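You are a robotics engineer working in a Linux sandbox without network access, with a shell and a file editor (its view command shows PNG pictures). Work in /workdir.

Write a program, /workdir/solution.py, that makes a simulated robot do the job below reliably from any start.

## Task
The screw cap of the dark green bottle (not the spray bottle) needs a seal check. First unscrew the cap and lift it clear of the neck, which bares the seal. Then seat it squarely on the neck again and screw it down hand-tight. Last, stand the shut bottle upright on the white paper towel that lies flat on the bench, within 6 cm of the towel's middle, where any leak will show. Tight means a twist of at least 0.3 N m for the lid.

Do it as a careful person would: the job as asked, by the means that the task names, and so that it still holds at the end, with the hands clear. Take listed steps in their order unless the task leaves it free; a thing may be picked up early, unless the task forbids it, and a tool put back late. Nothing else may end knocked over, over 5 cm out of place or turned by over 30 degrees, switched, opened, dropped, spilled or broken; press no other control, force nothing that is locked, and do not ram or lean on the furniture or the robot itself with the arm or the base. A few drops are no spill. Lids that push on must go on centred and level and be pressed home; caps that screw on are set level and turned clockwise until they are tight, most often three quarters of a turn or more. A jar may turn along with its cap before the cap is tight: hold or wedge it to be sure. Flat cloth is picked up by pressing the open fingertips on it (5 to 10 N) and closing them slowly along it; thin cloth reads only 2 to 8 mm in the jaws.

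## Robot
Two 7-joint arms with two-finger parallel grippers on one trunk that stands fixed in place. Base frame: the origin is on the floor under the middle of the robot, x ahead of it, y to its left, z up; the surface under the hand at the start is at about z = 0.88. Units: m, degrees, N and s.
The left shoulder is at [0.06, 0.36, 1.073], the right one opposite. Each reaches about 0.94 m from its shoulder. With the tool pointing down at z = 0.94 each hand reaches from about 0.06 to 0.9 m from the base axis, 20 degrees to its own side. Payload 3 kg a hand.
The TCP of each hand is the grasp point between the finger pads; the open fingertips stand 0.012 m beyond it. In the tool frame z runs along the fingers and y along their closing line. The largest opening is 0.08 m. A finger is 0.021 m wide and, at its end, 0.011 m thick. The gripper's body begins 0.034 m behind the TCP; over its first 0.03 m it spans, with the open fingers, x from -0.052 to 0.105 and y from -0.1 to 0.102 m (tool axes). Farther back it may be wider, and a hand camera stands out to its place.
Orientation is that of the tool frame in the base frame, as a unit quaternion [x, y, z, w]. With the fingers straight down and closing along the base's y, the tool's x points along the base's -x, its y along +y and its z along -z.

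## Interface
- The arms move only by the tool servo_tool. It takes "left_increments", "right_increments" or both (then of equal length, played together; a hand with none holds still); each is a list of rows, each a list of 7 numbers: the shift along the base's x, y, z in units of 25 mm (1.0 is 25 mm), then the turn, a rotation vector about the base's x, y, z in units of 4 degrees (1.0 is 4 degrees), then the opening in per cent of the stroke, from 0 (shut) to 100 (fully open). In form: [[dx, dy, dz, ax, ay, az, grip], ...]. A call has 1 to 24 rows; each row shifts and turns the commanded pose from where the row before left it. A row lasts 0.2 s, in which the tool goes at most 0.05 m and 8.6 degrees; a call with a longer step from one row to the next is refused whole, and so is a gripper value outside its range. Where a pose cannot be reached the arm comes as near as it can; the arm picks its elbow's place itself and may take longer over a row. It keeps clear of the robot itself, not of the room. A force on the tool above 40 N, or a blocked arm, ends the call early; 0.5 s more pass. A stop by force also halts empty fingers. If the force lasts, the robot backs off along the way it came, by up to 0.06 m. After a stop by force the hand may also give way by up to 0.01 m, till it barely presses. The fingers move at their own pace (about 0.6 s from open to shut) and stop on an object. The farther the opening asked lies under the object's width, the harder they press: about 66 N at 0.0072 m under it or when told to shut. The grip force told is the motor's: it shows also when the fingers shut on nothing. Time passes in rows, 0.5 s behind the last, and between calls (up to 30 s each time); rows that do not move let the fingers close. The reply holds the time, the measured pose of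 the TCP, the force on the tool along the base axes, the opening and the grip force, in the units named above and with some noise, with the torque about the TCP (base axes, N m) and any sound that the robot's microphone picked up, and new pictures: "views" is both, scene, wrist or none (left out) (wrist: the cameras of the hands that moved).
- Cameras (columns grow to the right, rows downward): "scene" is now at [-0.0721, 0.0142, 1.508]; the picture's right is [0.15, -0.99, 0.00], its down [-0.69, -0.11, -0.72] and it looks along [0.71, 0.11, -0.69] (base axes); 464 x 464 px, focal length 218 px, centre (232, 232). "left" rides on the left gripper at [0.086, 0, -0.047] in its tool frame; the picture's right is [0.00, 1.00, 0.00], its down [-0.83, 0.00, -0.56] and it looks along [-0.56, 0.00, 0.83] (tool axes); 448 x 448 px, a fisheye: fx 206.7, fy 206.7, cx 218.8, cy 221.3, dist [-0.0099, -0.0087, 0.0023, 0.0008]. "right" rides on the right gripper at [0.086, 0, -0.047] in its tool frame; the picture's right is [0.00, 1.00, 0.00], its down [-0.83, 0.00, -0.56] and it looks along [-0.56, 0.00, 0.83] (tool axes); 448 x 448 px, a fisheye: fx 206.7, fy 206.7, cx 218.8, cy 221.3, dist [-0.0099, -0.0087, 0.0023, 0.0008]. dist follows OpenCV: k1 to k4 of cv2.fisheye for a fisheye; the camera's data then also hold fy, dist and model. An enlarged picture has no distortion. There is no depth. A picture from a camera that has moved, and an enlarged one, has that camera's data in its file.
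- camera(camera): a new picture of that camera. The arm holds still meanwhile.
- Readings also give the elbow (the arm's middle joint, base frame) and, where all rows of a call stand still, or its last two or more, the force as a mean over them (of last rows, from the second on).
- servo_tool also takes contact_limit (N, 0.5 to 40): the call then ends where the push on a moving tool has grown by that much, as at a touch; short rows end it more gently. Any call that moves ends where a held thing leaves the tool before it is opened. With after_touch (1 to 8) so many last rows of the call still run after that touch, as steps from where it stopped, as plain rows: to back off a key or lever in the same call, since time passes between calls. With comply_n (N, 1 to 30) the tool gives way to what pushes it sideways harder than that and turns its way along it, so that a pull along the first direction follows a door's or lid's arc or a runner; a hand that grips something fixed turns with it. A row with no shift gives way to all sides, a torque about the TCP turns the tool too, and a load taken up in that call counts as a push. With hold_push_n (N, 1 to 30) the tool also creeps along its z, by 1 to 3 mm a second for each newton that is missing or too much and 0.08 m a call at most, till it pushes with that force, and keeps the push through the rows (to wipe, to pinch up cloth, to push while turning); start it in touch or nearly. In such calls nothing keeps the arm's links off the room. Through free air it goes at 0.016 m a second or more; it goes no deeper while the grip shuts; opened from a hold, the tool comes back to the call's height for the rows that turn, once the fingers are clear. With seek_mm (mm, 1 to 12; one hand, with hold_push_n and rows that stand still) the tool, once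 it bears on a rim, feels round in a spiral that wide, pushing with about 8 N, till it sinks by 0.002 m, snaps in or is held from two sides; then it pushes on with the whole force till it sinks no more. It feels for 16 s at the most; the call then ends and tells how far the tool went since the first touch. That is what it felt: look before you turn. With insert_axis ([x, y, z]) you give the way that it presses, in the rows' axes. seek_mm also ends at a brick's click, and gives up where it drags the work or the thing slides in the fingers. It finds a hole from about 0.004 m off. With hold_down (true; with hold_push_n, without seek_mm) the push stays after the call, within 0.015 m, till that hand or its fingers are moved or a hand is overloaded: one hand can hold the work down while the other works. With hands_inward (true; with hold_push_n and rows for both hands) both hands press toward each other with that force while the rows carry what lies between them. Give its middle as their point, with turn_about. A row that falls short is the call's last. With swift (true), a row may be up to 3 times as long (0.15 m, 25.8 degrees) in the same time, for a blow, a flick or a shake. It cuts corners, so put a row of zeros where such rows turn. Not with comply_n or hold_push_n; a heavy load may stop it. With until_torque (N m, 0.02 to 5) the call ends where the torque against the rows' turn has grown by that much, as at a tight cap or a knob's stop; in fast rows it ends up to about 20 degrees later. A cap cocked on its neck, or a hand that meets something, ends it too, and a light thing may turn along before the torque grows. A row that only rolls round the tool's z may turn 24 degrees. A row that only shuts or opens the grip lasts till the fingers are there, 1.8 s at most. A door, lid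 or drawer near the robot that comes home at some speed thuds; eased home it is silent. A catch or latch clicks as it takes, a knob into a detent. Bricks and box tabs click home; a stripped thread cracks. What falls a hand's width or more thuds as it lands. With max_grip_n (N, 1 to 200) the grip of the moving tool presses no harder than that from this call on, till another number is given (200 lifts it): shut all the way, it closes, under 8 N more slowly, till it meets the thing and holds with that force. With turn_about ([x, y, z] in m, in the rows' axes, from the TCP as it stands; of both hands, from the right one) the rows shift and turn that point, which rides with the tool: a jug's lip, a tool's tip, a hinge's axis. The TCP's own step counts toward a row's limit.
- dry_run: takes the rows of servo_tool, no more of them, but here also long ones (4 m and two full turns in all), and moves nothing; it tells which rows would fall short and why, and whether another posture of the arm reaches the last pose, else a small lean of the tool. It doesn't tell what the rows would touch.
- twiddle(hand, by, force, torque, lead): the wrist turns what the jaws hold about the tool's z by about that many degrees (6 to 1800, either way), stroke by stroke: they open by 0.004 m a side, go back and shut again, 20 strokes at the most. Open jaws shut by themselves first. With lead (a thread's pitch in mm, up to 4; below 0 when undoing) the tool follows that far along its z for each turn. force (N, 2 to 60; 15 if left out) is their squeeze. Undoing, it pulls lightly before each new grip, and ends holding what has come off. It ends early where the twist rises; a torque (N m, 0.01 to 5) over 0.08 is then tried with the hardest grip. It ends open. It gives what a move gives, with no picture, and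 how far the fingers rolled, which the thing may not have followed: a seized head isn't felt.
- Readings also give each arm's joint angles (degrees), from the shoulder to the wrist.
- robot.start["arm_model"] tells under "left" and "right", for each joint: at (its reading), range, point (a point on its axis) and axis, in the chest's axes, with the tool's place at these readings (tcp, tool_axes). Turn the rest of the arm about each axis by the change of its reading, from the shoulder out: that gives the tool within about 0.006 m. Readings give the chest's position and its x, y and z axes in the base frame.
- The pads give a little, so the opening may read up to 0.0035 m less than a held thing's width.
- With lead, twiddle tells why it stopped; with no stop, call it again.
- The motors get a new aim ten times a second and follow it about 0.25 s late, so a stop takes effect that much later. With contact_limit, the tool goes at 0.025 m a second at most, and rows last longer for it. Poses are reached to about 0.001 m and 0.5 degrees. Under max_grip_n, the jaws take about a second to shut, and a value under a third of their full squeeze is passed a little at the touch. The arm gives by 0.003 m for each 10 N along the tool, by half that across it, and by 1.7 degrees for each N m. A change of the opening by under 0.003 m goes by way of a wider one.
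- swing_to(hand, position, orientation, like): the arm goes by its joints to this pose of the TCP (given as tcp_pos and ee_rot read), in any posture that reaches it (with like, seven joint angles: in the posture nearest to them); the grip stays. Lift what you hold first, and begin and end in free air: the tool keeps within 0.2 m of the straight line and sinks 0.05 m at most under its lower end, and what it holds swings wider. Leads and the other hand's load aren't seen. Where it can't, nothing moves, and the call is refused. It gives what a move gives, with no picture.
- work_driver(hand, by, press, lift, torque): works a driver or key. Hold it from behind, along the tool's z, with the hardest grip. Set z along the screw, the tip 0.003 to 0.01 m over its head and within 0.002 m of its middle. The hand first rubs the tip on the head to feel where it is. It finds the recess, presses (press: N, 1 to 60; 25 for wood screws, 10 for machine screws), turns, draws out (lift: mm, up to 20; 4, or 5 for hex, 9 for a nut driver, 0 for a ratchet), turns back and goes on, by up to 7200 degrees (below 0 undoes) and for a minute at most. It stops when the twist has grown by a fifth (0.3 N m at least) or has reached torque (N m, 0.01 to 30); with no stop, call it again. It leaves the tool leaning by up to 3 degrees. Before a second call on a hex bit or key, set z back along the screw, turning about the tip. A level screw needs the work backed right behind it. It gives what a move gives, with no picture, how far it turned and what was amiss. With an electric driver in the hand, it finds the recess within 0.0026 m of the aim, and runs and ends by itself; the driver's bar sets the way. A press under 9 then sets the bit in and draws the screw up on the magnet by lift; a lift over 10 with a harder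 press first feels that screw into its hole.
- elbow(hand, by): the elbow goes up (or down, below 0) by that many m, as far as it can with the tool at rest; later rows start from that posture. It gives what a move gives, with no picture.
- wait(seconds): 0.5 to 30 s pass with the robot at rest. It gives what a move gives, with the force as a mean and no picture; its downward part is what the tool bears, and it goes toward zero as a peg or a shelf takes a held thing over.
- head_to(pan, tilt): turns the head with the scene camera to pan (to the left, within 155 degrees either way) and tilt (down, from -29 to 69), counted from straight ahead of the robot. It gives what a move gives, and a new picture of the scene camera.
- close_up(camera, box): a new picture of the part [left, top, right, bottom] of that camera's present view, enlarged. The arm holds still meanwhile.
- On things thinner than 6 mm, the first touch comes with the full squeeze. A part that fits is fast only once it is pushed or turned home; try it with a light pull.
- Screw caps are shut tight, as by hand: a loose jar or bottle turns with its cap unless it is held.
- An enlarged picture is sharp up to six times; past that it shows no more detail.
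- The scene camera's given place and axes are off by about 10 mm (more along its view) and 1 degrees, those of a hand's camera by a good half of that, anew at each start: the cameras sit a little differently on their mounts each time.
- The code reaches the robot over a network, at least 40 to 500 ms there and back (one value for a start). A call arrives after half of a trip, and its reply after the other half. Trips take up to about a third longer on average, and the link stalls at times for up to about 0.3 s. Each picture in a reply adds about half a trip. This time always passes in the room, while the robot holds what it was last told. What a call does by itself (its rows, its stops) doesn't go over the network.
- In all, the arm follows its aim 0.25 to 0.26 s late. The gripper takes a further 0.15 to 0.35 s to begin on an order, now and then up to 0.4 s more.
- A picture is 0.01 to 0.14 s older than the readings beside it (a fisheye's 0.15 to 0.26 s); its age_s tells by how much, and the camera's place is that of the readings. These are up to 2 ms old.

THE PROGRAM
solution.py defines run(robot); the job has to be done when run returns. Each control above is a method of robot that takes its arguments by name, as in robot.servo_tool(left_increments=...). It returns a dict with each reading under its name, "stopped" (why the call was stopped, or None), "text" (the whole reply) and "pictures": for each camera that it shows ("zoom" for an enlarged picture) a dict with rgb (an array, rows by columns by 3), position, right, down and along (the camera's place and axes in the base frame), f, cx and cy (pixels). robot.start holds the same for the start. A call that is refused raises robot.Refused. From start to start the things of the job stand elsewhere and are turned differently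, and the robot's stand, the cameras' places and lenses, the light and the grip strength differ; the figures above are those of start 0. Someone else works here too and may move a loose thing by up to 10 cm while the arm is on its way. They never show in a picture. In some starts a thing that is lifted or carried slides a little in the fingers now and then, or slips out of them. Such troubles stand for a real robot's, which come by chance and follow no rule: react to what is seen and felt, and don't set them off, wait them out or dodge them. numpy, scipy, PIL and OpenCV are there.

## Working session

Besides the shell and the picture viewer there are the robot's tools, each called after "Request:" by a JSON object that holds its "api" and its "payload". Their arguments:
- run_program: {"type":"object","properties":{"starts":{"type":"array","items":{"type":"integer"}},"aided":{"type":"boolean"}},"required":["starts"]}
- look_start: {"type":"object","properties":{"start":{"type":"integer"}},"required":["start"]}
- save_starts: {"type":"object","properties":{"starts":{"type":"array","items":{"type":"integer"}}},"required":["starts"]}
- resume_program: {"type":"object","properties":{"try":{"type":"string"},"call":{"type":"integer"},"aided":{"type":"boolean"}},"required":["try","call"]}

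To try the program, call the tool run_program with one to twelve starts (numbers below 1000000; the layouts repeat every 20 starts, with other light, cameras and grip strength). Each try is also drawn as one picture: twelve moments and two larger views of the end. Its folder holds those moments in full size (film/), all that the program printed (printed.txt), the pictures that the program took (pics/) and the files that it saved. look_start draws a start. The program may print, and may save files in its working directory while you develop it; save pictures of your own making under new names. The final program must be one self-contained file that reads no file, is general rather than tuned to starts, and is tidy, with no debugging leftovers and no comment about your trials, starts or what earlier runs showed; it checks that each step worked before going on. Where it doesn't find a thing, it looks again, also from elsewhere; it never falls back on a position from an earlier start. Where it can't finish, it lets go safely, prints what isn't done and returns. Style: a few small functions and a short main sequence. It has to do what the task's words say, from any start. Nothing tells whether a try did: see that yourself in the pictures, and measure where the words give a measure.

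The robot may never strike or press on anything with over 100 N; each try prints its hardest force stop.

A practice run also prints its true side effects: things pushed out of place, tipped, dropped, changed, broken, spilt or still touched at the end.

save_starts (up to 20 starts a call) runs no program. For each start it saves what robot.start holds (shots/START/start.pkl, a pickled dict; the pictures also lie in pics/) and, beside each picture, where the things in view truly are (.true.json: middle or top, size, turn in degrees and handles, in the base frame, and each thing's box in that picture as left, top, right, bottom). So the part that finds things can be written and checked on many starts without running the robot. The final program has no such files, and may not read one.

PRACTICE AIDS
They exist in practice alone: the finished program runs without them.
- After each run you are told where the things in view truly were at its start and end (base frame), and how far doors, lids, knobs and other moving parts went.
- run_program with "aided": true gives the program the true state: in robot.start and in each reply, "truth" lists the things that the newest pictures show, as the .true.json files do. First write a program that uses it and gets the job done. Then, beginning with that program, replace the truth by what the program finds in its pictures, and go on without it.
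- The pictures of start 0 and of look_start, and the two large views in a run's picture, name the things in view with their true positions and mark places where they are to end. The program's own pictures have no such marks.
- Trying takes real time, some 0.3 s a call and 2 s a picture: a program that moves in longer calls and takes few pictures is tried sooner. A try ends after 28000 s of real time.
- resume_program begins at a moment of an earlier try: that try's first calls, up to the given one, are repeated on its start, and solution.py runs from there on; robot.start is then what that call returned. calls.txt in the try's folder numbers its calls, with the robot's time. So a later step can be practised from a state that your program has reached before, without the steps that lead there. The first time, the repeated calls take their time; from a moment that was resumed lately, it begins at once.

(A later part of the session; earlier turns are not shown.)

Request:
{"api": "run_program", "payload": {"starts": [100,101,102,103,104,105,106,107,108,109,110,111]}}

```text
start 100: the program ran to its end; ended at 147 s after 71 calls; force stops 0; side effects: none; picture: runs/015_start100/film.png
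truly, at the start (base frame, m): green cleaner bottle middle [0.469, 0.013, 0.971], turned -45.0 degrees; paper towel middle [0.702, -0.011, 0.886]; lid middle [0.469, 0.013, 1.058], turned -45.0 degrees; hand brush middle [0.6, -0.35, 0.919], turned 88.0 degrees; felt buffing pad middle [0.63, 0.24, 0.902], turned 0.0 degrees; cork sanding block middle [0.64, 0.37, 0.893], turned 75.0 degrees; steel joint pin middle [0.72, 0.451, 0.926], turned 0.0 degrees; mixing cup middle [0.77, 0.32, 0.905], turned 0.0 degrees; steel joint pin middle [0.72, 0.477, 0.926], turned 0.0 degrees; wax tin lid middle [0.74, 0.14, 0.905], turned 0.0 degrees; kitchen scale middle [0.8, -0.2, 0.889], turned -90.0 degrees; brass joint pin middle [0.72, 0.503, 0.926], turned 0.0 degrees
truly, at the end (base frame, m): green cleaner bottle middle [0.705, -0.009, 0.972], turned -18.0 degrees; paper towel middle [0.702, -0.011, 0.885]; lid middle [0.705, -0.009, 1.059], turned 28.0 degrees; wax tin lid middle [0.74, 0.14, 0.905], turned 0.0 degrees; tin of cue wax middle [0.74, 0.14, 0.892], turned 0.0 degrees; hand brush middle [0.6, -0.35, 0.919], turned 88.0 degrees; felt buffing pad middle [0.63, 0.24, 0.902], turned 0.0 degrees; kitchen scale tare button middle [0.714, -0.255, 0.899], slid to -0.0 (shut 0.0, open 0.002); mixing cup middle [0.86, 0.01, 0.905], turned 0.0 degrees; hardener pump middle [0.978, 0.142, 1.043], slid to -0.0 (shut 0.0, open 0.018); kitchen scale middle [0.8, -0.2, 0.889], turned -90.0 degrees; mixing cup middle [0.77, 0.32, 0.905], turned 0.0 degrees; mixing cup middle [0.93, 0.0, 0.905], turned 0.0 degrees; resin pump middle [0.978, 0.268, 1.043], slid to -0.0 (shut 0.0, open 0.018); cork sanding block middle [0.64, 0.37, 0.893], turned 75.0 degrees; epoxy hardener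 bottle middle [1.0, 0.142, 0.946], turned 90.0 degrees
truly, parts that move: clamp jaw turns from -25 (shut) to 20 (open) degrees: -0.3 at the start, -0.3 to -0.3 on the way, -0.3 at the end; readout unit button slides from 0 (shut) to 2 (open) mm: -0 at the start, -0 to -0 on the way, -0 at the end; readout on-off button slides from 0 (shut) to 2 (open) mm: -0 at the start, -0 to -0 on the way, -0 at the end; clamp jaw turns from -23 (shut) to 20 (open) degrees: -0.9 at the start, -0.9 to -0.9 on the way, -0.9 at the end; cross slide slides from 0 (shut) to 8 (open) mm: -0 at the start, -0 to -0 on the way, -0 at the end; three-wing lock knob turns from 0 (shut) to 120 (open) degrees: 0 at the start, 0 to 0 on the way, 0 at the end; kitchen scale tare button slides from 0 (shut) to 2 (open) mm: -0 at the start, -0 to -0 on the way, -0 at the end; hardener pump slides from 0 (shut) to 18 (open) mm: -0 at the start, -0 to -0 on the way, -0 at the end

start 101: the program ran to its end; ended at 214 s after 98 calls; force stops 0; side effects: none; picture: runs/015_start101/film.png
truly, at the start (base frame, m): green cleaner bottle middle [0.541, -0.086, 0.971], turned -170.0 degrees; paper towel middle [0.702, -0.011, 0.886]; lid middle [0.541, -0.086, 1.058], turned -170.0 degrees; hand brush middle [0.6, -0.35, 0.919], turned 88.0 degrees; felt buffing pad middle [0.63, 0.24, 0.902], turned 0.0 degrees; wax tin lid middle [0.74, 0.14, 0.905], turned 0.0 degrees; kitchen scale tare button middle [0.714, -0.255, 0.899], slid to -0.0 (shut 0.0, open 0.002); cork sanding block middle [0.64, 0.37, 0.893], turned 75.0 degrees; mixing cup middle [0.77, 0.32, 0.905], turned 0.0 degrees; tin of cue wax middle [0.74, 0.14, 0.892], turned 0.0 degrees; paper towel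 roll sheet middle [1.032, 0.18, 1.303]; steel joint pin middle [0.72, 0.451, 0.926], turned 0.0 degrees; resin pump middle [0.978, 0.268, 1.043], slid to -0.0 (shut 0.0, open 0.018); steel joint pin middle [0.72, 0.477, 0.926], turned 0.0 degrees; hardener pump middle [0.978, 0.142, 1.043], slid to -0.0 (shut 0.0, open 0.018); brass joint pin middle [0.72, 0.503, 0.926], turned 0.0 degrees
truly, at the end (base frame, m): green cleaner bottle middle [0.699, -0.012, 0.972], turned -148.0 degrees; paper towel middle [0.702, -0.012, 0.885]; lid middle [0.699, -0.012, 1.059], turned -107.0 degrees; wax tin lid middle [0.74, 0.14, 0.905], turned 0.0 degrees; tin of cue wax middle [0.74, 0.14, 0.892], turned 0.0 degrees; hand brush middle [0.6, -0.35, 0.919], turned 88.0 degrees; felt buffing pad middle [0.63, 0.24, 0.902], turned 0.0 degrees; kitchen scale tare button middle [0.714, -0.255, 0.899], slid to -0.0 (shut 0.0, open 0.002); mixing cup middle [0.86, 0.01, 0.905], turned 0.0 degrees; hardener pump middle [0.978, 0.142, 1.043], slid to -0.0 (shut 0.0, open 0.018); kitchen scale middle [0.8, -0.2, 0.889], turned -90.0 degrees; mixing cup middle [0.77, 0.32, 0.905], turned 0.0 degrees; mixing cup middle [0.93, 0.0, 0.905], turned 0.0 degrees; resin pump middle [0.978, 0.268, 1.043], slid to -0.0 (shut 0.0, open 0.018); cork sanding block middle [0.64, 0.37, 0.893], turned 75.0 degrees; epoxy hardener bottle middle [1.0, 0.142, 0.946], turned 90.0 degrees
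truly, parts that move: kitchen scale tare button slides from 0 (shut) to 2 (open) mm: -0 at the start, -0 to -0 on the way, -0 at the end; resin pump slides from 0 (shut) to 18 (open) mm: -0 at the start, -0 to -0 on the way, -0 at the end; hardener pump slides from 0 (shut) to 18 (open) mm: -0 at the start, -0 to -0 on the way, -0 at the end; clamp jaw turns from -23 (shut) to 20 (open) degrees: -0.9 at the start, -0.9 to -0.9 on the way, -0.9 at the end; clamp jaw turns from -25 (shut) to 20 (open) degrees: -0.3 at the start, -0.3 to -0.3 on the way, -0.3 at the end; clamp jaw turns from -23 (shut) to 20 (open) degrees: -0.9 at the start, -0.9 to -0.9 on the way, -0.9 at the end; three-wing lock knob turns from 0 (shut) to 120 (open) degrees: 0 at the start, 0 to 0 on the way, 0 at the end; cross slide slides from 0 (shut) to 8 (open) mm: -0 at the start, -0 to -0 on the way, -0 at the end

start 102: the program ran to its end; ended at 164 s after 75 calls; force stops 0; side effects: none; picture: runs/015_start102/film.png
truly, at the start (base frame, m): green cleaner bottle middle [0.451, -0.071, 0.971], turned 173.0 degrees; paper towel middle [0.802, 0.039, 0.886]; lid middle [0.451, -0.071, 1.058], turned 173.0 degrees; hand brush middle [0.7, -0.3, 0.919], turned 88.0 degrees; felt buffing pad middle [0.73, 0.29, 0.902], turned 0.0 degrees; wax tin lid middle [0.84, 0.19, 0.905], turned 0.0 degrees
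truly, at the end (base frame, m): green cleaner bottle middle [0.8, 0.037, 0.972], turned -164.0 degrees; paper towel middle [0.802, 0.038, 0.885]; lid middle [0.8, 0.037, 1.059], turned -122.0 degrees; wax tin lid middle [0.84, 0.19, 0.905], turned 0.0 degrees; tin of cue wax middle [0.84, 0.19, 0.892], turned 0.0 degrees; hand brush middle [0.7, -0.3, 0.919], turned 88.0 degrees; felt buffing pad middle [0.73, 0.29, 0.902], turned 0.0 degrees; mixing cup middle [0.96, 0.06, 0.905], turned 0.0 degrees; kitchen scale tare button middle [0.814, -0.205, 0.899], slid to -0.0 (shut 0.0, open 0.002); hardener pump middle [1.078, 0.192, 1.043], slid to -0.0 (shut 0.0, open 0.018); kitchen scale middle [0.9, -0.15, 0.889], turned -90.0 degrees; mixing cup middle [0.87, 0.37, 0.905], turned 0.0 degrees; mixing cup middle [1.03, 0.05, 0.905], turned 0.0 degrees; resin pump middle [1.078, 0.318, 1.043], slid to -0.0 (shut 0.0, open 0.018); cork sanding block middle [0.74, 0.42, 0.893], turned 75.0 degrees; isopropyl alcohol bottle trigger middle [1.152, 0.03, 1.06], turned to -0.0 degrees (shut 0.0, open 20.0)
truly, parts that move: clamp jaw turns from -25 (shut) to 20 (open) degrees: -0.3 at the start, -0.3 to -0.3 on the way, -0.3 at the end; kitchen scale tare button slides from 0 (shut) to 2 (open) mm: -0 at the start, -0 to -0 on the way, -0 at the end; hardener pump slides from 0 (shut) to 18 (open) mm: -0 at the start, -0 to -0 on the way, -0 at the end; isopropyl alcohol bottle trigger turns from 0 (shut) to 20 (open) degrees: -0 at the start, -0 to -0 on the way, -0 at the end; resin pump slides from 0 (shut) to 18 (open) mm: -0 at the start, -0 to -0 on the way, -0 at the end

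start 103: the program ran to its end; ended at 170 s after 73 calls; force stops 0; side effects: none; picture: runs/015_start103/film.png
truly, at the start (base frame, m): green cleaner bottle middle [0.549, -0.138, 0.971], turned -44.0 degrees; paper towel middle [0.802, 0.039, 0.886]; lid middle [0.549, -0.138, 1.058], turned -44.0 degrees; felt buffing pad middle [0.73, 0.29, 0.902], turned 0.0 degrees; wax tin lid middle [0.84, 0.19, 0.905], turned 0.0 degrees; hand brush middle [0.7, -0.3, 0.919], turned 88.0 degrees; tin of cue wax middle [0.84, 0.19, 0.892], turned 0.0 degrees
truly, at the end (base frame, m): green cleaner bottle middle [0.803, 0.034, 0.972], turned -24.0 degrees; paper towel middle [0.802, 0.037, 0.885]; lid middle [0.803, 0.034, 1.059], turned 17.0 degrees; wax tin lid middle [0.84, 0.19, 0.905], turned 0.0 degrees; tin of cue wax middle [0.84, 0.19, 0.892], turned 0.0 degrees; hand brush middle [0.7, -0.3, 0.919], turned 88.0 degrees; felt buffing pad middle [0.73, 0.29, 0.902], turned 0.0 degrees; mixing cup middle [0.96, 0.06, 0.905], turned 0.0 degrees; kitchen scale tare button middle [0.814, -0.205, 0.899], slid to -0.0 (shut 0.0, open 0.002); hardener pump middle [1.078, 0.192, 1.043], slid to -0.0 (shut 0.0, open 0.018); kitchen scale middle [0.9, -0.15, 0.889], turned -90.0 degrees; mixing cup middle [1.03, 0.05, 0.905], turned 0.0 degrees; mixing cup middle [0.87, 0.37, 0.905], turned 0.0 degrees; resin pump middle [1.078, 0.318, 1.043], slid to -0.0 (shut 0.0, open 0.018); cork sanding block middle [0.74, 0.42, 0.893], turned 75.0 degrees; isopropyl alcohol bottle trigger middle [1.152, 0.03, 1.06], turned to -0.0 degrees (shut 0.0, open 20.0)
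truly, parts that move: clamp jaw turns from -25 (shut) to 20 (open) degrees: -0.3 at the start, -0.3 to -0.3 on the way, -0.3 at the end; kitchen scale tare button slides from 0 (shut) to 2 (open) mm: -0 at the start, -0 to -0 on the way, -0 at the end; hardener pump slides from 0 (shut) to 18 (open) mm: -0 at the start, -0 to -0 on the way, -0 at the end; isopropyl alcohol bottle trigger turns from 0 (shut) to 20 (open) degrees: -0 at the start, -0 to -0 on the way, -0 at the end; resin pump slides from 0 (shut) to 18 (open) mm: -0 at the start, -0 to -0 on the way, -0 at the end

start 104: the program ran to its end; ended at 233 s after 101 calls; force stops 0; side effects: none; picture: runs/015_start104/film.png
truly, at the start (base frame, m): green cleaner bottle middle [0.411, 0.218, 0.971], turned -134.0 degrees; paper towel middle [0.702, 0.089, 0.886]; lid middle [0.411, 0.218, 1.058], turned -134.0 degrees; felt buffing pad middle [0.63, 0.34, 0.902], turned 0.0 degrees; cork sanding block middle [0.64, 0.47, 0.893], turned 75.0 degrees; hand brush middle [0.6, -0.25, 0.919], turned 88.0 degrees
truly, at the end (base frame, m): green cleaner bottle middle [0.708, 0.089, 0.972], turned -111.0 degrees; paper towel middle [0.702, 0.089, 0.885]; lid middle [0.708, 0.089, 1.059], turned -69.0 degrees; wax tin lid middle [0.74, 0.24, 0.905], turned 0.0 degrees; tin of cue wax middle [0.74, 0.24, 0.892], turned 0.0 degrees; hand brush middle [0.6, -0.25, 0.919], turned 88.0 degrees; felt buffing pad middle [0.63, 0.34, 0.902], turned 0.0 degrees; mixing cup middle [0.86, 0.11, 0.905], turned 0.0 degrees; kitchen scale tare button middle [0.714, -0.155, 0.899], slid to -0.0 (shut 0.0, open 0.002); hardener pump middle [0.978, 0.242, 1.043], slid to -0.0 (shut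 0.0, open 0.018); kitchen scale middle [0.8, -0.1, 0.889], turned -90.0 degrees; mixing cup middle [0.77, 0.42, 0.905], turned 0.0 degrees; mixing cup middle [0.93, 0.1, 0.905], turned 0.0 degrees; resin pump middle [0.978, 0.368, 1.043], slid to -0.0 (shut 0.0, open 0.018); cork sanding block middle [0.64, 0.47, 0.893], turned 75.0 degrees; isopropyl alcohol bottle trigger middle [1.052, 0.08, 1.06], turned to -0.0 degrees (shut 0.0, open 20.0)
truly, parts that move: kitchen scale tare button slides from 0 (shut) to 2 (open) mm: -0 at the start, -0 to -0 on the way, -0 at the end; hardener pump slides from 0 (shut) to 18 (open) mm: -0 at the start, -0 to -0 on the way, -0 at the end; isopropyl alcohol bottle trigger turns from 0 (shut) to 20 (open) degrees: -0 at the start, -0 to -0 on the way, -0 at the end; resin pump slides from 0 (shut) to 18 (open) mm: -0 at the start, -0 to -0 on the way, -0 at the end

start 105: the program ran to its end; ended at 169 s after 73 calls; force stops 0; side effects: none; picture: runs/015_start105/film.png
truly, at the start (base frame, m): green cleaner bottle middle [0.486, -0.074, 0.971], turned 78.0 degrees; paper towel middle [0.752, 0.039, 0.886]; lid middle [0.486, -0.074, 1.058], turned 77.0 degrees; felt buffing pad middle [0.68, 0.29, 0.902], turned 0.0 degrees; hand brush middle [0.65, -0.3, 0.919], turned 88.0 degrees; wax tin lid middle [0.79, 0.19, 0.905], turned 0.0 degrees; cork sanding block middle [0.69, 0.42, 0.893], turned 75.0 degrees; tin of cue wax middle [0.79, 0.19, 0.892], turned 0.0 degrees; mixing cup middle [0.82, 0.37, 0.905], turned 0.0 degrees
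truly, at the end (base frame, m): green cleaner bottle middle [0.752, 0.036, 0.972], turned 101.0 degrees; paper towel middle [0.752, 0.039, 0.885]; lid middle [0.752, 0.036, 1.059], turned 139.0 degrees; wax tin lid middle [0.79, 0.19, 0.905], turned 0.0 degrees; tin of cue wax middle [0.79, 0.19, 0.892], turned 0.0 degrees; hand brush middle [0.65, -0.3, 0.919], turned 88.0 degrees; felt buffing pad middle [0.68, 0.29, 0.902], turned 0.0 degrees; kitchen scale tare button middle [0.764, -0.205, 0.899], slid to -0.0 (shut 0.0, open 0.002); mixing cup middle [0.91, 0.06, 0.905], turned 0.0 degrees; hardener pump middle [1.028, 0.192, 1.043], slid to -0.0 (shut 0.0, open 0.018); kitchen scale middle [0.85, -0.15, 0.889], turned -90.0 degrees; mixing cup middle [0.98, 0.05, 0.905], turned 0.0 degrees; mixing cup middle [0.82, 0.37, 0.905], turned 0.0 degrees; resin pump middle [1.028, 0.318, 1.043], slid to -0.0 (shut 0.0, open 0.018); cork sanding block middle [0.69, 0.42, 0.893], turned 75.0 degrees; isopropyl alcohol bottle trigger middle [1.102, 0.03, 1.06], turned to -0.0 degrees (shut 0.0, open 20.0)
truly, parts that move: clamp jaw turns from -25 (shut) to 20 (open) degrees: -0.3 at the start, -0.3 to -0.3 on the way, -0.3 at the end; clamp jaw turns from -23 (shut) to 20 (open) degrees: -0.9 at the start, -0.9 to -0.9 on the way, -0.9 at the end; kitchen scale tare button slides from 0 (shut) to 2 (open) mm: -0 at the start, -0 to -0 on the way, -0 at the end; hardener pump slides from 0 (shut) to 18 (open) mm: -0 at the start, -0 to -0 on the way, -0 at the end; isopropyl alcohol bottle trigger turns from 0 (shut) to 20 (open) degrees: -0 at the start, -0 to -0 on the way, -0 at the end; resin pump slides from 0 (shut) to 18 (open) mm: -0 at the start, -0 to -0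 on the way, -0 at the end

start 106: the program ran to its end; ended at 160 s after 73 calls; force stops 0; side effects: none; picture: runs/015_start106/film.png
truly, at the start (base frame, m): green cleaner bottle middle [0.481, 0.02, 0.971], turned -35.0 degrees; paper towel middle [0.752, 0.089, 0.886]; lid middle [0.481, 0.02, 1.058], turned -35.0 degrees; hand brush middle [0.65, -0.25, 0.919], turned 88.0 degrees; felt buffing pad middle [0.68, 0.34, 0.902], turned 0.0 degrees
truly, at the end (base frame, m): green cleaner bottle middle [0.753, 0.084, 0.972], turned -11.0 degrees; paper towel middle [0.752, 0.088, 0.885]; lid middle [0.753, 0.084, 1.059], turned 28.0 degrees; wax tin lid middle [0.79, 0.24, 0.905], turned 0.0 degrees; tin of cue wax middle [0.79, 0.24, 0.892], turned 0.0 degrees; hand brush middle [0.65, -0.25, 0.919], turned 88.0 degrees; felt buffing pad middle [0.68, 0.34, 0.902], turned 0.0 degrees; kitchen scale tare button middle [0.764, -0.155, 0.899], slid to -0.0 (shut 0.0, open 0.002); mixing cup middle [0.91, 0.11, 0.905], turned 0.0 degrees; hardener pump middle [1.028, 0.242, 1.043], slid to -0.0 (shut 0.0, open 0.018); kitchen scale middle [0.85, -0.1, 0.889], turned -90.0 degrees; mixing cup middle [0.98, 0.1, 0.905], turned 0.0 degrees; mixing cup middle [0.82, 0.42, 0.905], turned 0.0 degrees; resin pump middle [1.028, 0.368, 1.043], slid to -0.0 (shut 0.0, open 0.018); cork sanding block middle [0.69, 0.47, 0.893], turned 75.0 degrees; isopropyl alcohol bottle trigger middle [1.102, 0.08, 1.06], turned to -0.0 degrees (shut 0.0, open 20.0)
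truly, parts that move: kitchen scale tare button slides from 0 (shut) to 2 (open) mm: -0 at the start, -0 to -0 on the way, -0 at the end; hardener pump slides from 0 (shut) to 18 (open) mm: -0 at the start, -0 to -0 on the way, -0 at the end; isopropyl alcohol bottle trigger turns from 0 (shut) to 20 (open) degrees: -0 at the start, -0 to -0 on the way, -0 at the end; resin pump slides from 0 (shut) to 18 (open) mm: -0 at the start, -0 to -0 on the way, -0 at the end

start 107: the program ran to its end; ended at 168 s after 74 calls; force stops 0; side effects: none; picture: runs/015_start107/film.png
truly, at the start (base frame, m): green cleaner bottle middle [0.548, -0.171, 0.971], turned 154.0 degrees; paper towel middle [0.752, 0.039, 0.886]; lid middle [0.548, -0.171, 1.058], turned 153.0 degrees; hand brush middle [0.65, -0.3, 0.919], turned 88.0 degrees; pliers middle [0.787, -0.392, 0.888], turned 70.0 degrees; felt buffing pad middle [0.68, 0.29, 0.902], turned 0.0 degrees
truly, at the end (base frame, m): green cleaner bottle middle [0.749, 0.037, 0.972], turned 173.0 degrees; paper towel middle [0.752, 0.038, 0.885]; lid middle [0.749, 0.037, 1.059], turned -152.0 degrees; wax tin lid middle [0.79, 0.19, 0.905], turned 0.0 degrees; tin of cue wax middle [0.79, 0.19, 0.892], turned 0.0 degrees; hand brush middle [0.65, -0.3, 0.919], turned 88.0 degrees; felt buffing pad middle [0.68, 0.29, 0.902], turned 0.0 degrees; kitchen scale tare button middle [0.764, -0.205, 0.899], slid to -0.0 (shut 0.0, open 0.002); mixing cup middle [0.91, 0.06, 0.905], turned 0.0 degrees; hardener pump middle [1.028, 0.192, 1.043], slid to -0.0 (shut 0.0, open 0.018); kitchen scale middle [0.85, -0.15, 0.889], turned -90.0 degrees; mixing cup middle [0.82, 0.37, 0.905],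 turned 0.0 degrees; mixing cup middle [0.98, 0.05, 0.905], turned 0.0 degrees; resin pump middle [1.028, 0.318, 1.043], slid to -0.0 (shut 0.0, open 0.018); cork sanding block middle [0.69, 0.42, 0.893], turned 75.0 degrees; epoxy hardener bottle middle [1.05, 0.192, 0.946], turned 90.0 degrees
truly, parts that move: clamp jaw turns from -25 (shut) to 20 (open) degrees: -0.3 at the start, -0.3 to -0.3 on the way, -0.3 at the end; clamp jaw turns from -23 (shut) to 20 (open) degrees: -0.9 at the start, -0.9 to -0.9 on the way, -0.9 at the end; kitchen scale tare button slides from 0 (shut) to 2 (open) mm: -0 at the start, -0 to -0 on the way, -0 at the end; hardener pump slides from 0 (shut) to 18 (open) mm: -0 at the start, -0 to -0 on the way, -0 at the end; isopropyl alcohol bottle trigger turns from 0 (shut) to 20 (open) degrees: -0 at the start, -0 to -0 on the way, -0 at the end; resin pump slides from 0 (shut) to 18 (open) mm: -0 at the start, -0 to -0 on the way, -0 at the end

start 108: the program ran to its end; ended at 156 s after 74 calls; force stops 0; side effects: none; picture: runs/015_start108/film.png
truly, at the start (base frame, m): green cleaner bottle middle [0.419, 0.019, 0.971], turned -55.0 degrees; paper towel middle [0.752, 0.039, 0.886]; hand brush middle [0.65, -0.3, 0.919], turned 88.0 degrees; lid middle [0.419, 0.019, 1.058], turned -55.0 degrees; kitchen scale tare button middle [0.764, -0.205, 0.899], slid to -0.0 (shut 0.0, open 0.002); kitchen scale middle [0.85, -0.15, 0.889], turned -90.0 degrees; pliers middle [0.787, -0.392, 0.888], turned 70.0 degrees; felt buffing pad middle [0.68, 0.29, 0.902], turned 0.0 degrees; cork sanding block middle [0.69, 0.42, 0.893], turned 75.0 degrees
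truly, at the end (base frame, m): green cleaner bottle middle [0.75, 0.037, 0.972], turned -40.0 degrees; paper towel middle [0.752, 0.038, 0.885]; lid middle [0.75, 0.036, 1.059], turned -1.0 degrees; wax tin lid middle [0.79, 0.19, 0.905], turned 0.0 degrees; tin of cue wax middle [0.79, 0.19, 0.892], turned 0.0 degrees; hand brush middle [0.65, -0.3, 0.919], turned 88.0 degrees; felt buffing pad middle [0.68, 0.29, 0.902], turned 0.0 degrees; kitchen scale tare button middle [0.764, -0.205, 0.899], slid to -0.0 (shut 0.0, open 0.002); mixing cup middle [0.91, 0.06, 0.905], turned 0.0 degrees; hardener pump middle [1.028, 0.192, 1.043], slid to -0.0 (shut 0.0, open 0.018); kitchen scale middle [0.85, -0.15, 0.889], turned -90.0 degrees; mixing cup middle [0.82, 0.37, 0.905], turned 0.0 degrees; mixing cup middle [0.98, 0.05, 0.905], turned 0.0 degrees; resin pump middle [1.028, 0.318, 1.043], slid to -0.0 (shut 0.0, open 0.018); cork sanding block middle [0.69, 0.42, 0.893], turned 75.0 degrees; isopropyl alcohol bottle trigger middle [1.102, 0.03, 1.06], turned to -0.0 degrees (shut 0.0, open 20.0)
truly, parts that move: kitchen scale tare button slides from 0 (shut) to 2 (open) mm: -0 at the start, -0 to -0 on the way, -0 at the end; clamp jaw turns from -25 (shut) to 20 (open) degrees: -0.3 at the start, -0.3 to -0.3 on the way, -0.3 at the end; clamp jaw turns from -23 (shut) to 20 (open) degrees: -0.9 at the start, -0.9 to -0.9 on the way, -0.9 at the end; hardener pump slides from 0 (shut) to 18 (open) mm: -0 at the start, -0 to -0 on the way, -0 at the end; isopropyl alcohol bottle trigger turns from 0 (shut) to 20 (open) degrees: -0 at the start, -0 to -0 on the way, -0 at the end; resin pump slides from 0 (shut) to 18 (open) mm: -0 at the start, -0 to -0 on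 the way, -0 at the end

start 109: the program ran to its end; ended at 156 s after 74 calls; force stops 0; side effects: none; picture: runs/015_start109/film.png
truly, at the start (base frame, m): green cleaner bottle middle [0.568, -0.128, 0.971], turned 47.0 degrees; paper towel middle [0.752, 0.039, 0.886]; lid middle [0.568, -0.128, 1.058], turned 47.0 degrees; hand brush middle [0.65, -0.3, 0.919], turned 88.0 degrees; felt buffing pad middle [0.68, 0.29, 0.902], turned 0.0 degrees; wax tin lid middle [0.79, 0.19, 0.905], turned 0.0 degrees; tin of cue wax middle [0.79, 0.19, 0.892], turned 0.0 degrees; cork sanding block middle [0.69, 0.42, 0.893], turned 75.0 degrees
truly, at the end (base frame, m): green cleaner bottle middle [0.756, 0.047, 0.972], turned 81.0 degrees; paper towel middle [0.752, 0.039, 0.885]; lid middle [0.756, 0.047, 1.059], turned 119.0 degrees; wax tin lid middle [0.79, 0.19, 0.905], turned 0.0 degrees; tin of cue wax middle [0.79, 0.19, 0.892], turned 0.0 degrees; hand brush middle [0.65, -0.3, 0.919], turned 88.0 degrees; felt buffing pad middle [0.68, 0.29, 0.902], turned 0.0 degrees; kitchen scale tare button middle [0.764, -0.205, 0.899], slid to -0.0 (shut 0.0, open 0.002); mixing cup middle [0.91, 0.06, 0.905], turned 0.0 degrees; hardener pump middle [1.028, 0.192, 1.043], slid to -0.0 (shut 0.0, open 0.018); kitchen scale middle [0.85, -0.15, 0.889], turned -90.0 degrees; mixing cup middle [0.82, 0.37, 0.905], turned 0.0 degrees; mixing cup middle [0.98, 0.05, 0.905], turned 0.0 degrees; resin pump middle [1.028, 0.318, 1.043], slid to -0.0 (shut 0.0, open 0.018); cork sanding block middle [0.69, 0.42, 0.893], turned 75.0 degrees; epoxy hardener bottle middle [1.05, 0.192, 0.946], turned 90.0 degrees
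truly, parts that move: clamp jaw turns from -25 (shut) to 20 (open) degrees: -0.3 at the start, -0.3 to -0.3 on the way, -0.3 at the end; clamp jaw turns from -23 (shut) to 20 (open) degrees: -0.9 at the start, -0.9 to -0.9 on the way, -0.9 at the end; kitchen scale tare button slides from 0 (shut) to 2 (open) mm: -0 at the start, -0 to -0 on the way, -0 at the end; hardener pump slides from 0 (shut) to 18 (open) mm: -0 at the start, -0 to -0 on the way, -0 at the end; isopropyl alcohol bottle trigger turns from 0 (shut) to 20 (open) degrees: -0 at the start, -0 to -0 on the way, -0 at the end; resin pump slides from 0 (shut) to 18 (open) mm: -0 at the start, -0 to -0 on the way, -0 at the end

start 110: the program ran to its end; ended at 174 s after 77 calls; force stops 0; side effects: none; picture: runs/015_start110/film.png
truly, at the start (base frame, m): green cleaner bottle middle [0.475, -0.16, 0.971], turned -176.0 degrees; paper towel middle [0.752, 0.089, 0.886]; lid middle [0.475, -0.16, 1.058], turned -176.0 degrees; hand brush middle [0.65, -0.25, 0.919], turned 88.0 degrees; felt buffing pad middle [0.68, 0.34, 0.902], turned 0.0 degrees; wax tin lid middle [0.79, 0.24, 0.905], turned 0.0 degrees
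truly, at the end (base frame, m): green cleaner bottle middle [0.756, 0.084, 0.972], turned -151.0 degrees; paper towel middle [0.752, 0.089, 0.885]; lid middle [0.755, 0.084, 1.059], turned -109.0 degrees; wax tin lid middle [0.79, 0.24, 0.905], turned 0.0 degrees; tin of cue wax middle [0.79, 0.24, 0.892], turned 0.0 degrees; hand brush middle [0.65, -0.25, 0.919], turned 88.0 degrees; felt buffing pad middle [0.68, 0.34, 0.902], turned 0.0 degrees; mixing cup middle [0.91, 0.11, 0.905], turned 0.0 degrees; kitchen scale tare button middle [0.764, -0.155, 0.899], slid to -0.0 (shut 0.0, open 0.002); hardener pump middle [1.028, 0.242, 1.043], slid to -0.0 (shut 0.0, open 0.018); kitchen scale middle [0.85, -0.1, 0.889], turned -90.0 degrees; mixing cup middle [0.98, 0.1, 0.905], turned 0.0 degrees; mixing cup middle [0.82, 0.42, 0.905], turned 0.0 degrees; resin pump middle [1.028, 0.368, 1.043], slid to -0.0 (shut 0.0, open 0.018); cork sanding block middle [0.69, 0.47, 0.893], turned 75.0 degrees; isopropyl alcohol bottle trigger middle [1.102, 0.08, 1.06], turned to -0.0 degrees (shut 0.0, open 20.0)
truly, parts that move: kitchen scale tare button slides from 0 (shut) to 2 (open) mm: -0 at the start, -0 to -0 on the way, -0 at the end; hardener pump slides from 0 (shut) to 18 (open) mm: -0 at the start, -0 to -0 on the way, -0 at the end; isopropyl alcohol bottle trigger turns from 0 (shut) to 20 (open) degrees: -0 at the start, -0 to -0 on the way, -0 at the end; resin pump slides from 0 (shut) to 18 (open) mm: -0 at the start, -0 to -0 on the way, -0 at the end

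start 111: the program ran to its end; ended at 210 s after 98 calls; force stops 0; side effects: none; picture: runs/015_start111/film.png
truly, at the start (base frame, m): green cleaner bottle middle [0.582, -0.021, 0.971], turned -14.0 degrees; paper towel middle [0.802, -0.011, 0.886]; lid middle [0.582, -0.021, 1.058], turned -14.0 degrees; felt buffing pad middle [0.73, 0.24, 0.902], turned 0.0 degrees; hand brush middle [0.7, -0.35, 0.919], turned 88.0 degrees; wax tin lid middle [0.84, 0.14, 0.905], turned 0.0 degrees; cork sanding block middle [0.74, 0.37, 0.893], turned 75.0 degrees; tin of cue wax middle [0.84, 0.14, 0.892], turned 0.0 degrees; mixing cup middle [0.87, 0.32, 0.905], turned 0.0 degrees; steel joint pin middle [0.82, 0.451, 0.926], turned 0.0 degrees; steel joint pin middle [0.82, 0.477, 0.926], turned 0.0 degrees
truly, at the end (base frame, m): green cleaner bottle middle [0.8, -0.01, 0.972], turned -2.0 degrees; paper towel middle [0.802, -0.012, 0.885]; lid middle [0.8, -0.01, 1.059], turned 40.0 degrees; wax tin lid middle [0.84, 0.14, 0.905], turned 0.0 degrees; tin of cue wax middle [0.84, 0.14, 0.892], turned 0.0 degrees; hand brush middle [0.7, -0.35, 0.919], turned 88.0 degrees; felt buffing pad middle [0.73, 0.24, 0.902], turned 0.0 degrees; mixing cup middle [0.96, 0.01, 0.905], turned 0.0 degrees; kitchen scale tare button middle [0.814, -0.255, 0.899], slid to -0.0 (shut 0.0, open 0.002); hardener pump middle [1.078, 0.142, 1.043], slid to -0.0 (shut 0.0, open 0.018); kitchen scale middle [0.9, -0.2, 0.889], turned -90.0 degrees; mixing cup middle [0.87, 0.32, 0.905], turned 0.0 degrees; mixing cup middle [1.03, 0.0, 0.905], turned 0.0 degrees; resin pump middle [1.078, 0.268, 1.043], slid to -0.0 (shut 0.0, open 0.018); cork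 sanding block middle [0.74, 0.37, 0.893], turned 75.0 degrees; epoxy hardener bottle middle [1.1, 0.142, 0.946], turned 90.0 degrees
truly, parts that move: clamp jaw turns from -25 (shut) to 20 (open) degrees: -0.3 at the start, -0.3 to -0.3 on the way, -0.3 at the end; clamp jaw turns from -23 (shut) to 20 (open) degrees: -0.9 at the start, -0.9 to -0.9 on the way, -0.9 at the end; three-wing lock knob turns from 0 (shut) to 120 (open) degrees: 0 at the start, 0 to 0 on the way, 0 at the end; kitchen scale tare button slides from 0 (shut) to 2 (open) mm: -0 at the start, -0 to -0 on the way, -0 at the end; hardener pump slides from 0 (shut) to 18 (open) mm: -0 at the start, -0 to -0 on the way, -0 at the end; isopropyl alcohol bottle trigger turns from 0 (shut) to 20 (open) degrees: -0 at the start, -0 to -0 on the way, -0 at the end; resin pump slides from 0 (shut) to 18 (open) mm: -0 at the start, -0 to -0 on the way, -0 at the end
```

View /workdir/runs/015_start104/film.png

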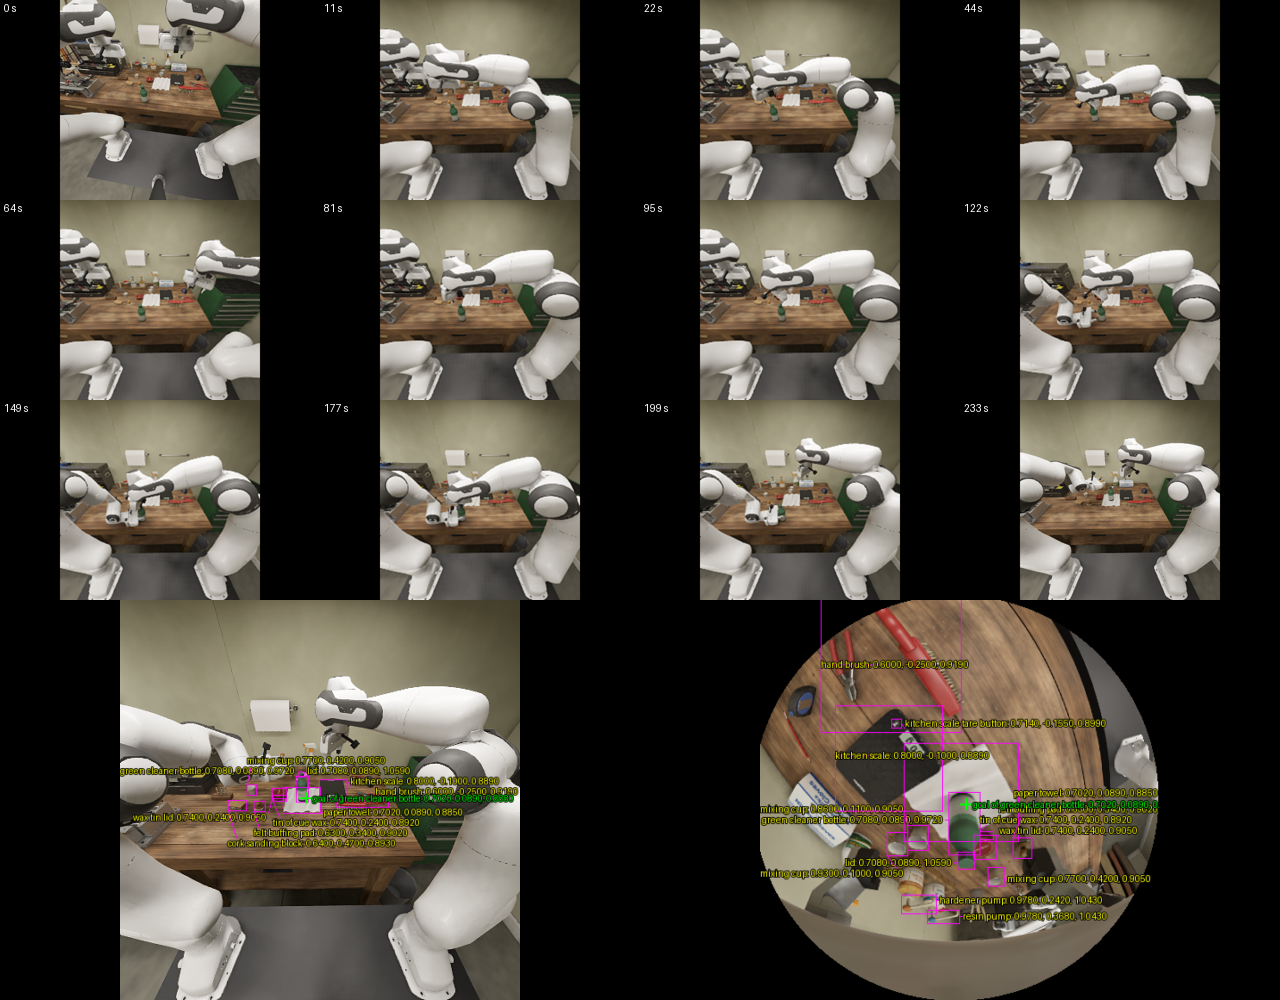

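```bash
cd /workdir && wc -c runs/015_*/printed.txt; ls runs/015_start104; sed -n 60,80p runs/015_start104/calls.txt | cut -c1-220
```

```text
0 runs/015_start100/printed.txt
0 runs/015_start101/printed.txt
0 runs/015_start102/printed.txt
0 runs/015_start103/printed.txt
0 runs/015_start104/printed.txt
0 runs/015_start105/printed.txt
0 runs/015_start106/printed.txt
0 runs/015_start107/printed.txt
0 runs/015_start108/printed.txt
0 runs/015_start109/printed.txt
0 runs/015_start110/printed.txt
0 runs/015_start111/printed.txt
0 total
calls.txt
film
film.png
pics
printed.txt
solution.py
60 141.2 s servo_tool
61 143.5 s servo_tool
62 148.7 s servo_tool
63 150.4 s servo_tool
64 153.0 s servo_tool
65 154.8 s servo_tool
66 156.9 s servo_tool
67 162.5 s servo_tool
68 163.7 s servo_tool
69 165.1 s servo_tool
70 166.4 s servo_tool
71 168.2 s servo_tool
72 172.8 s servo_tool
73 176.5 s servo_tool
74 178.2 s servo_tool
75 180.0 s servo_tool
76 181.8 s servo_tool
77 183.6 s servo_tool
78 185.8 s servo_tool
79 187.4 s servo_tool
80 189.3 s servo_tool
```

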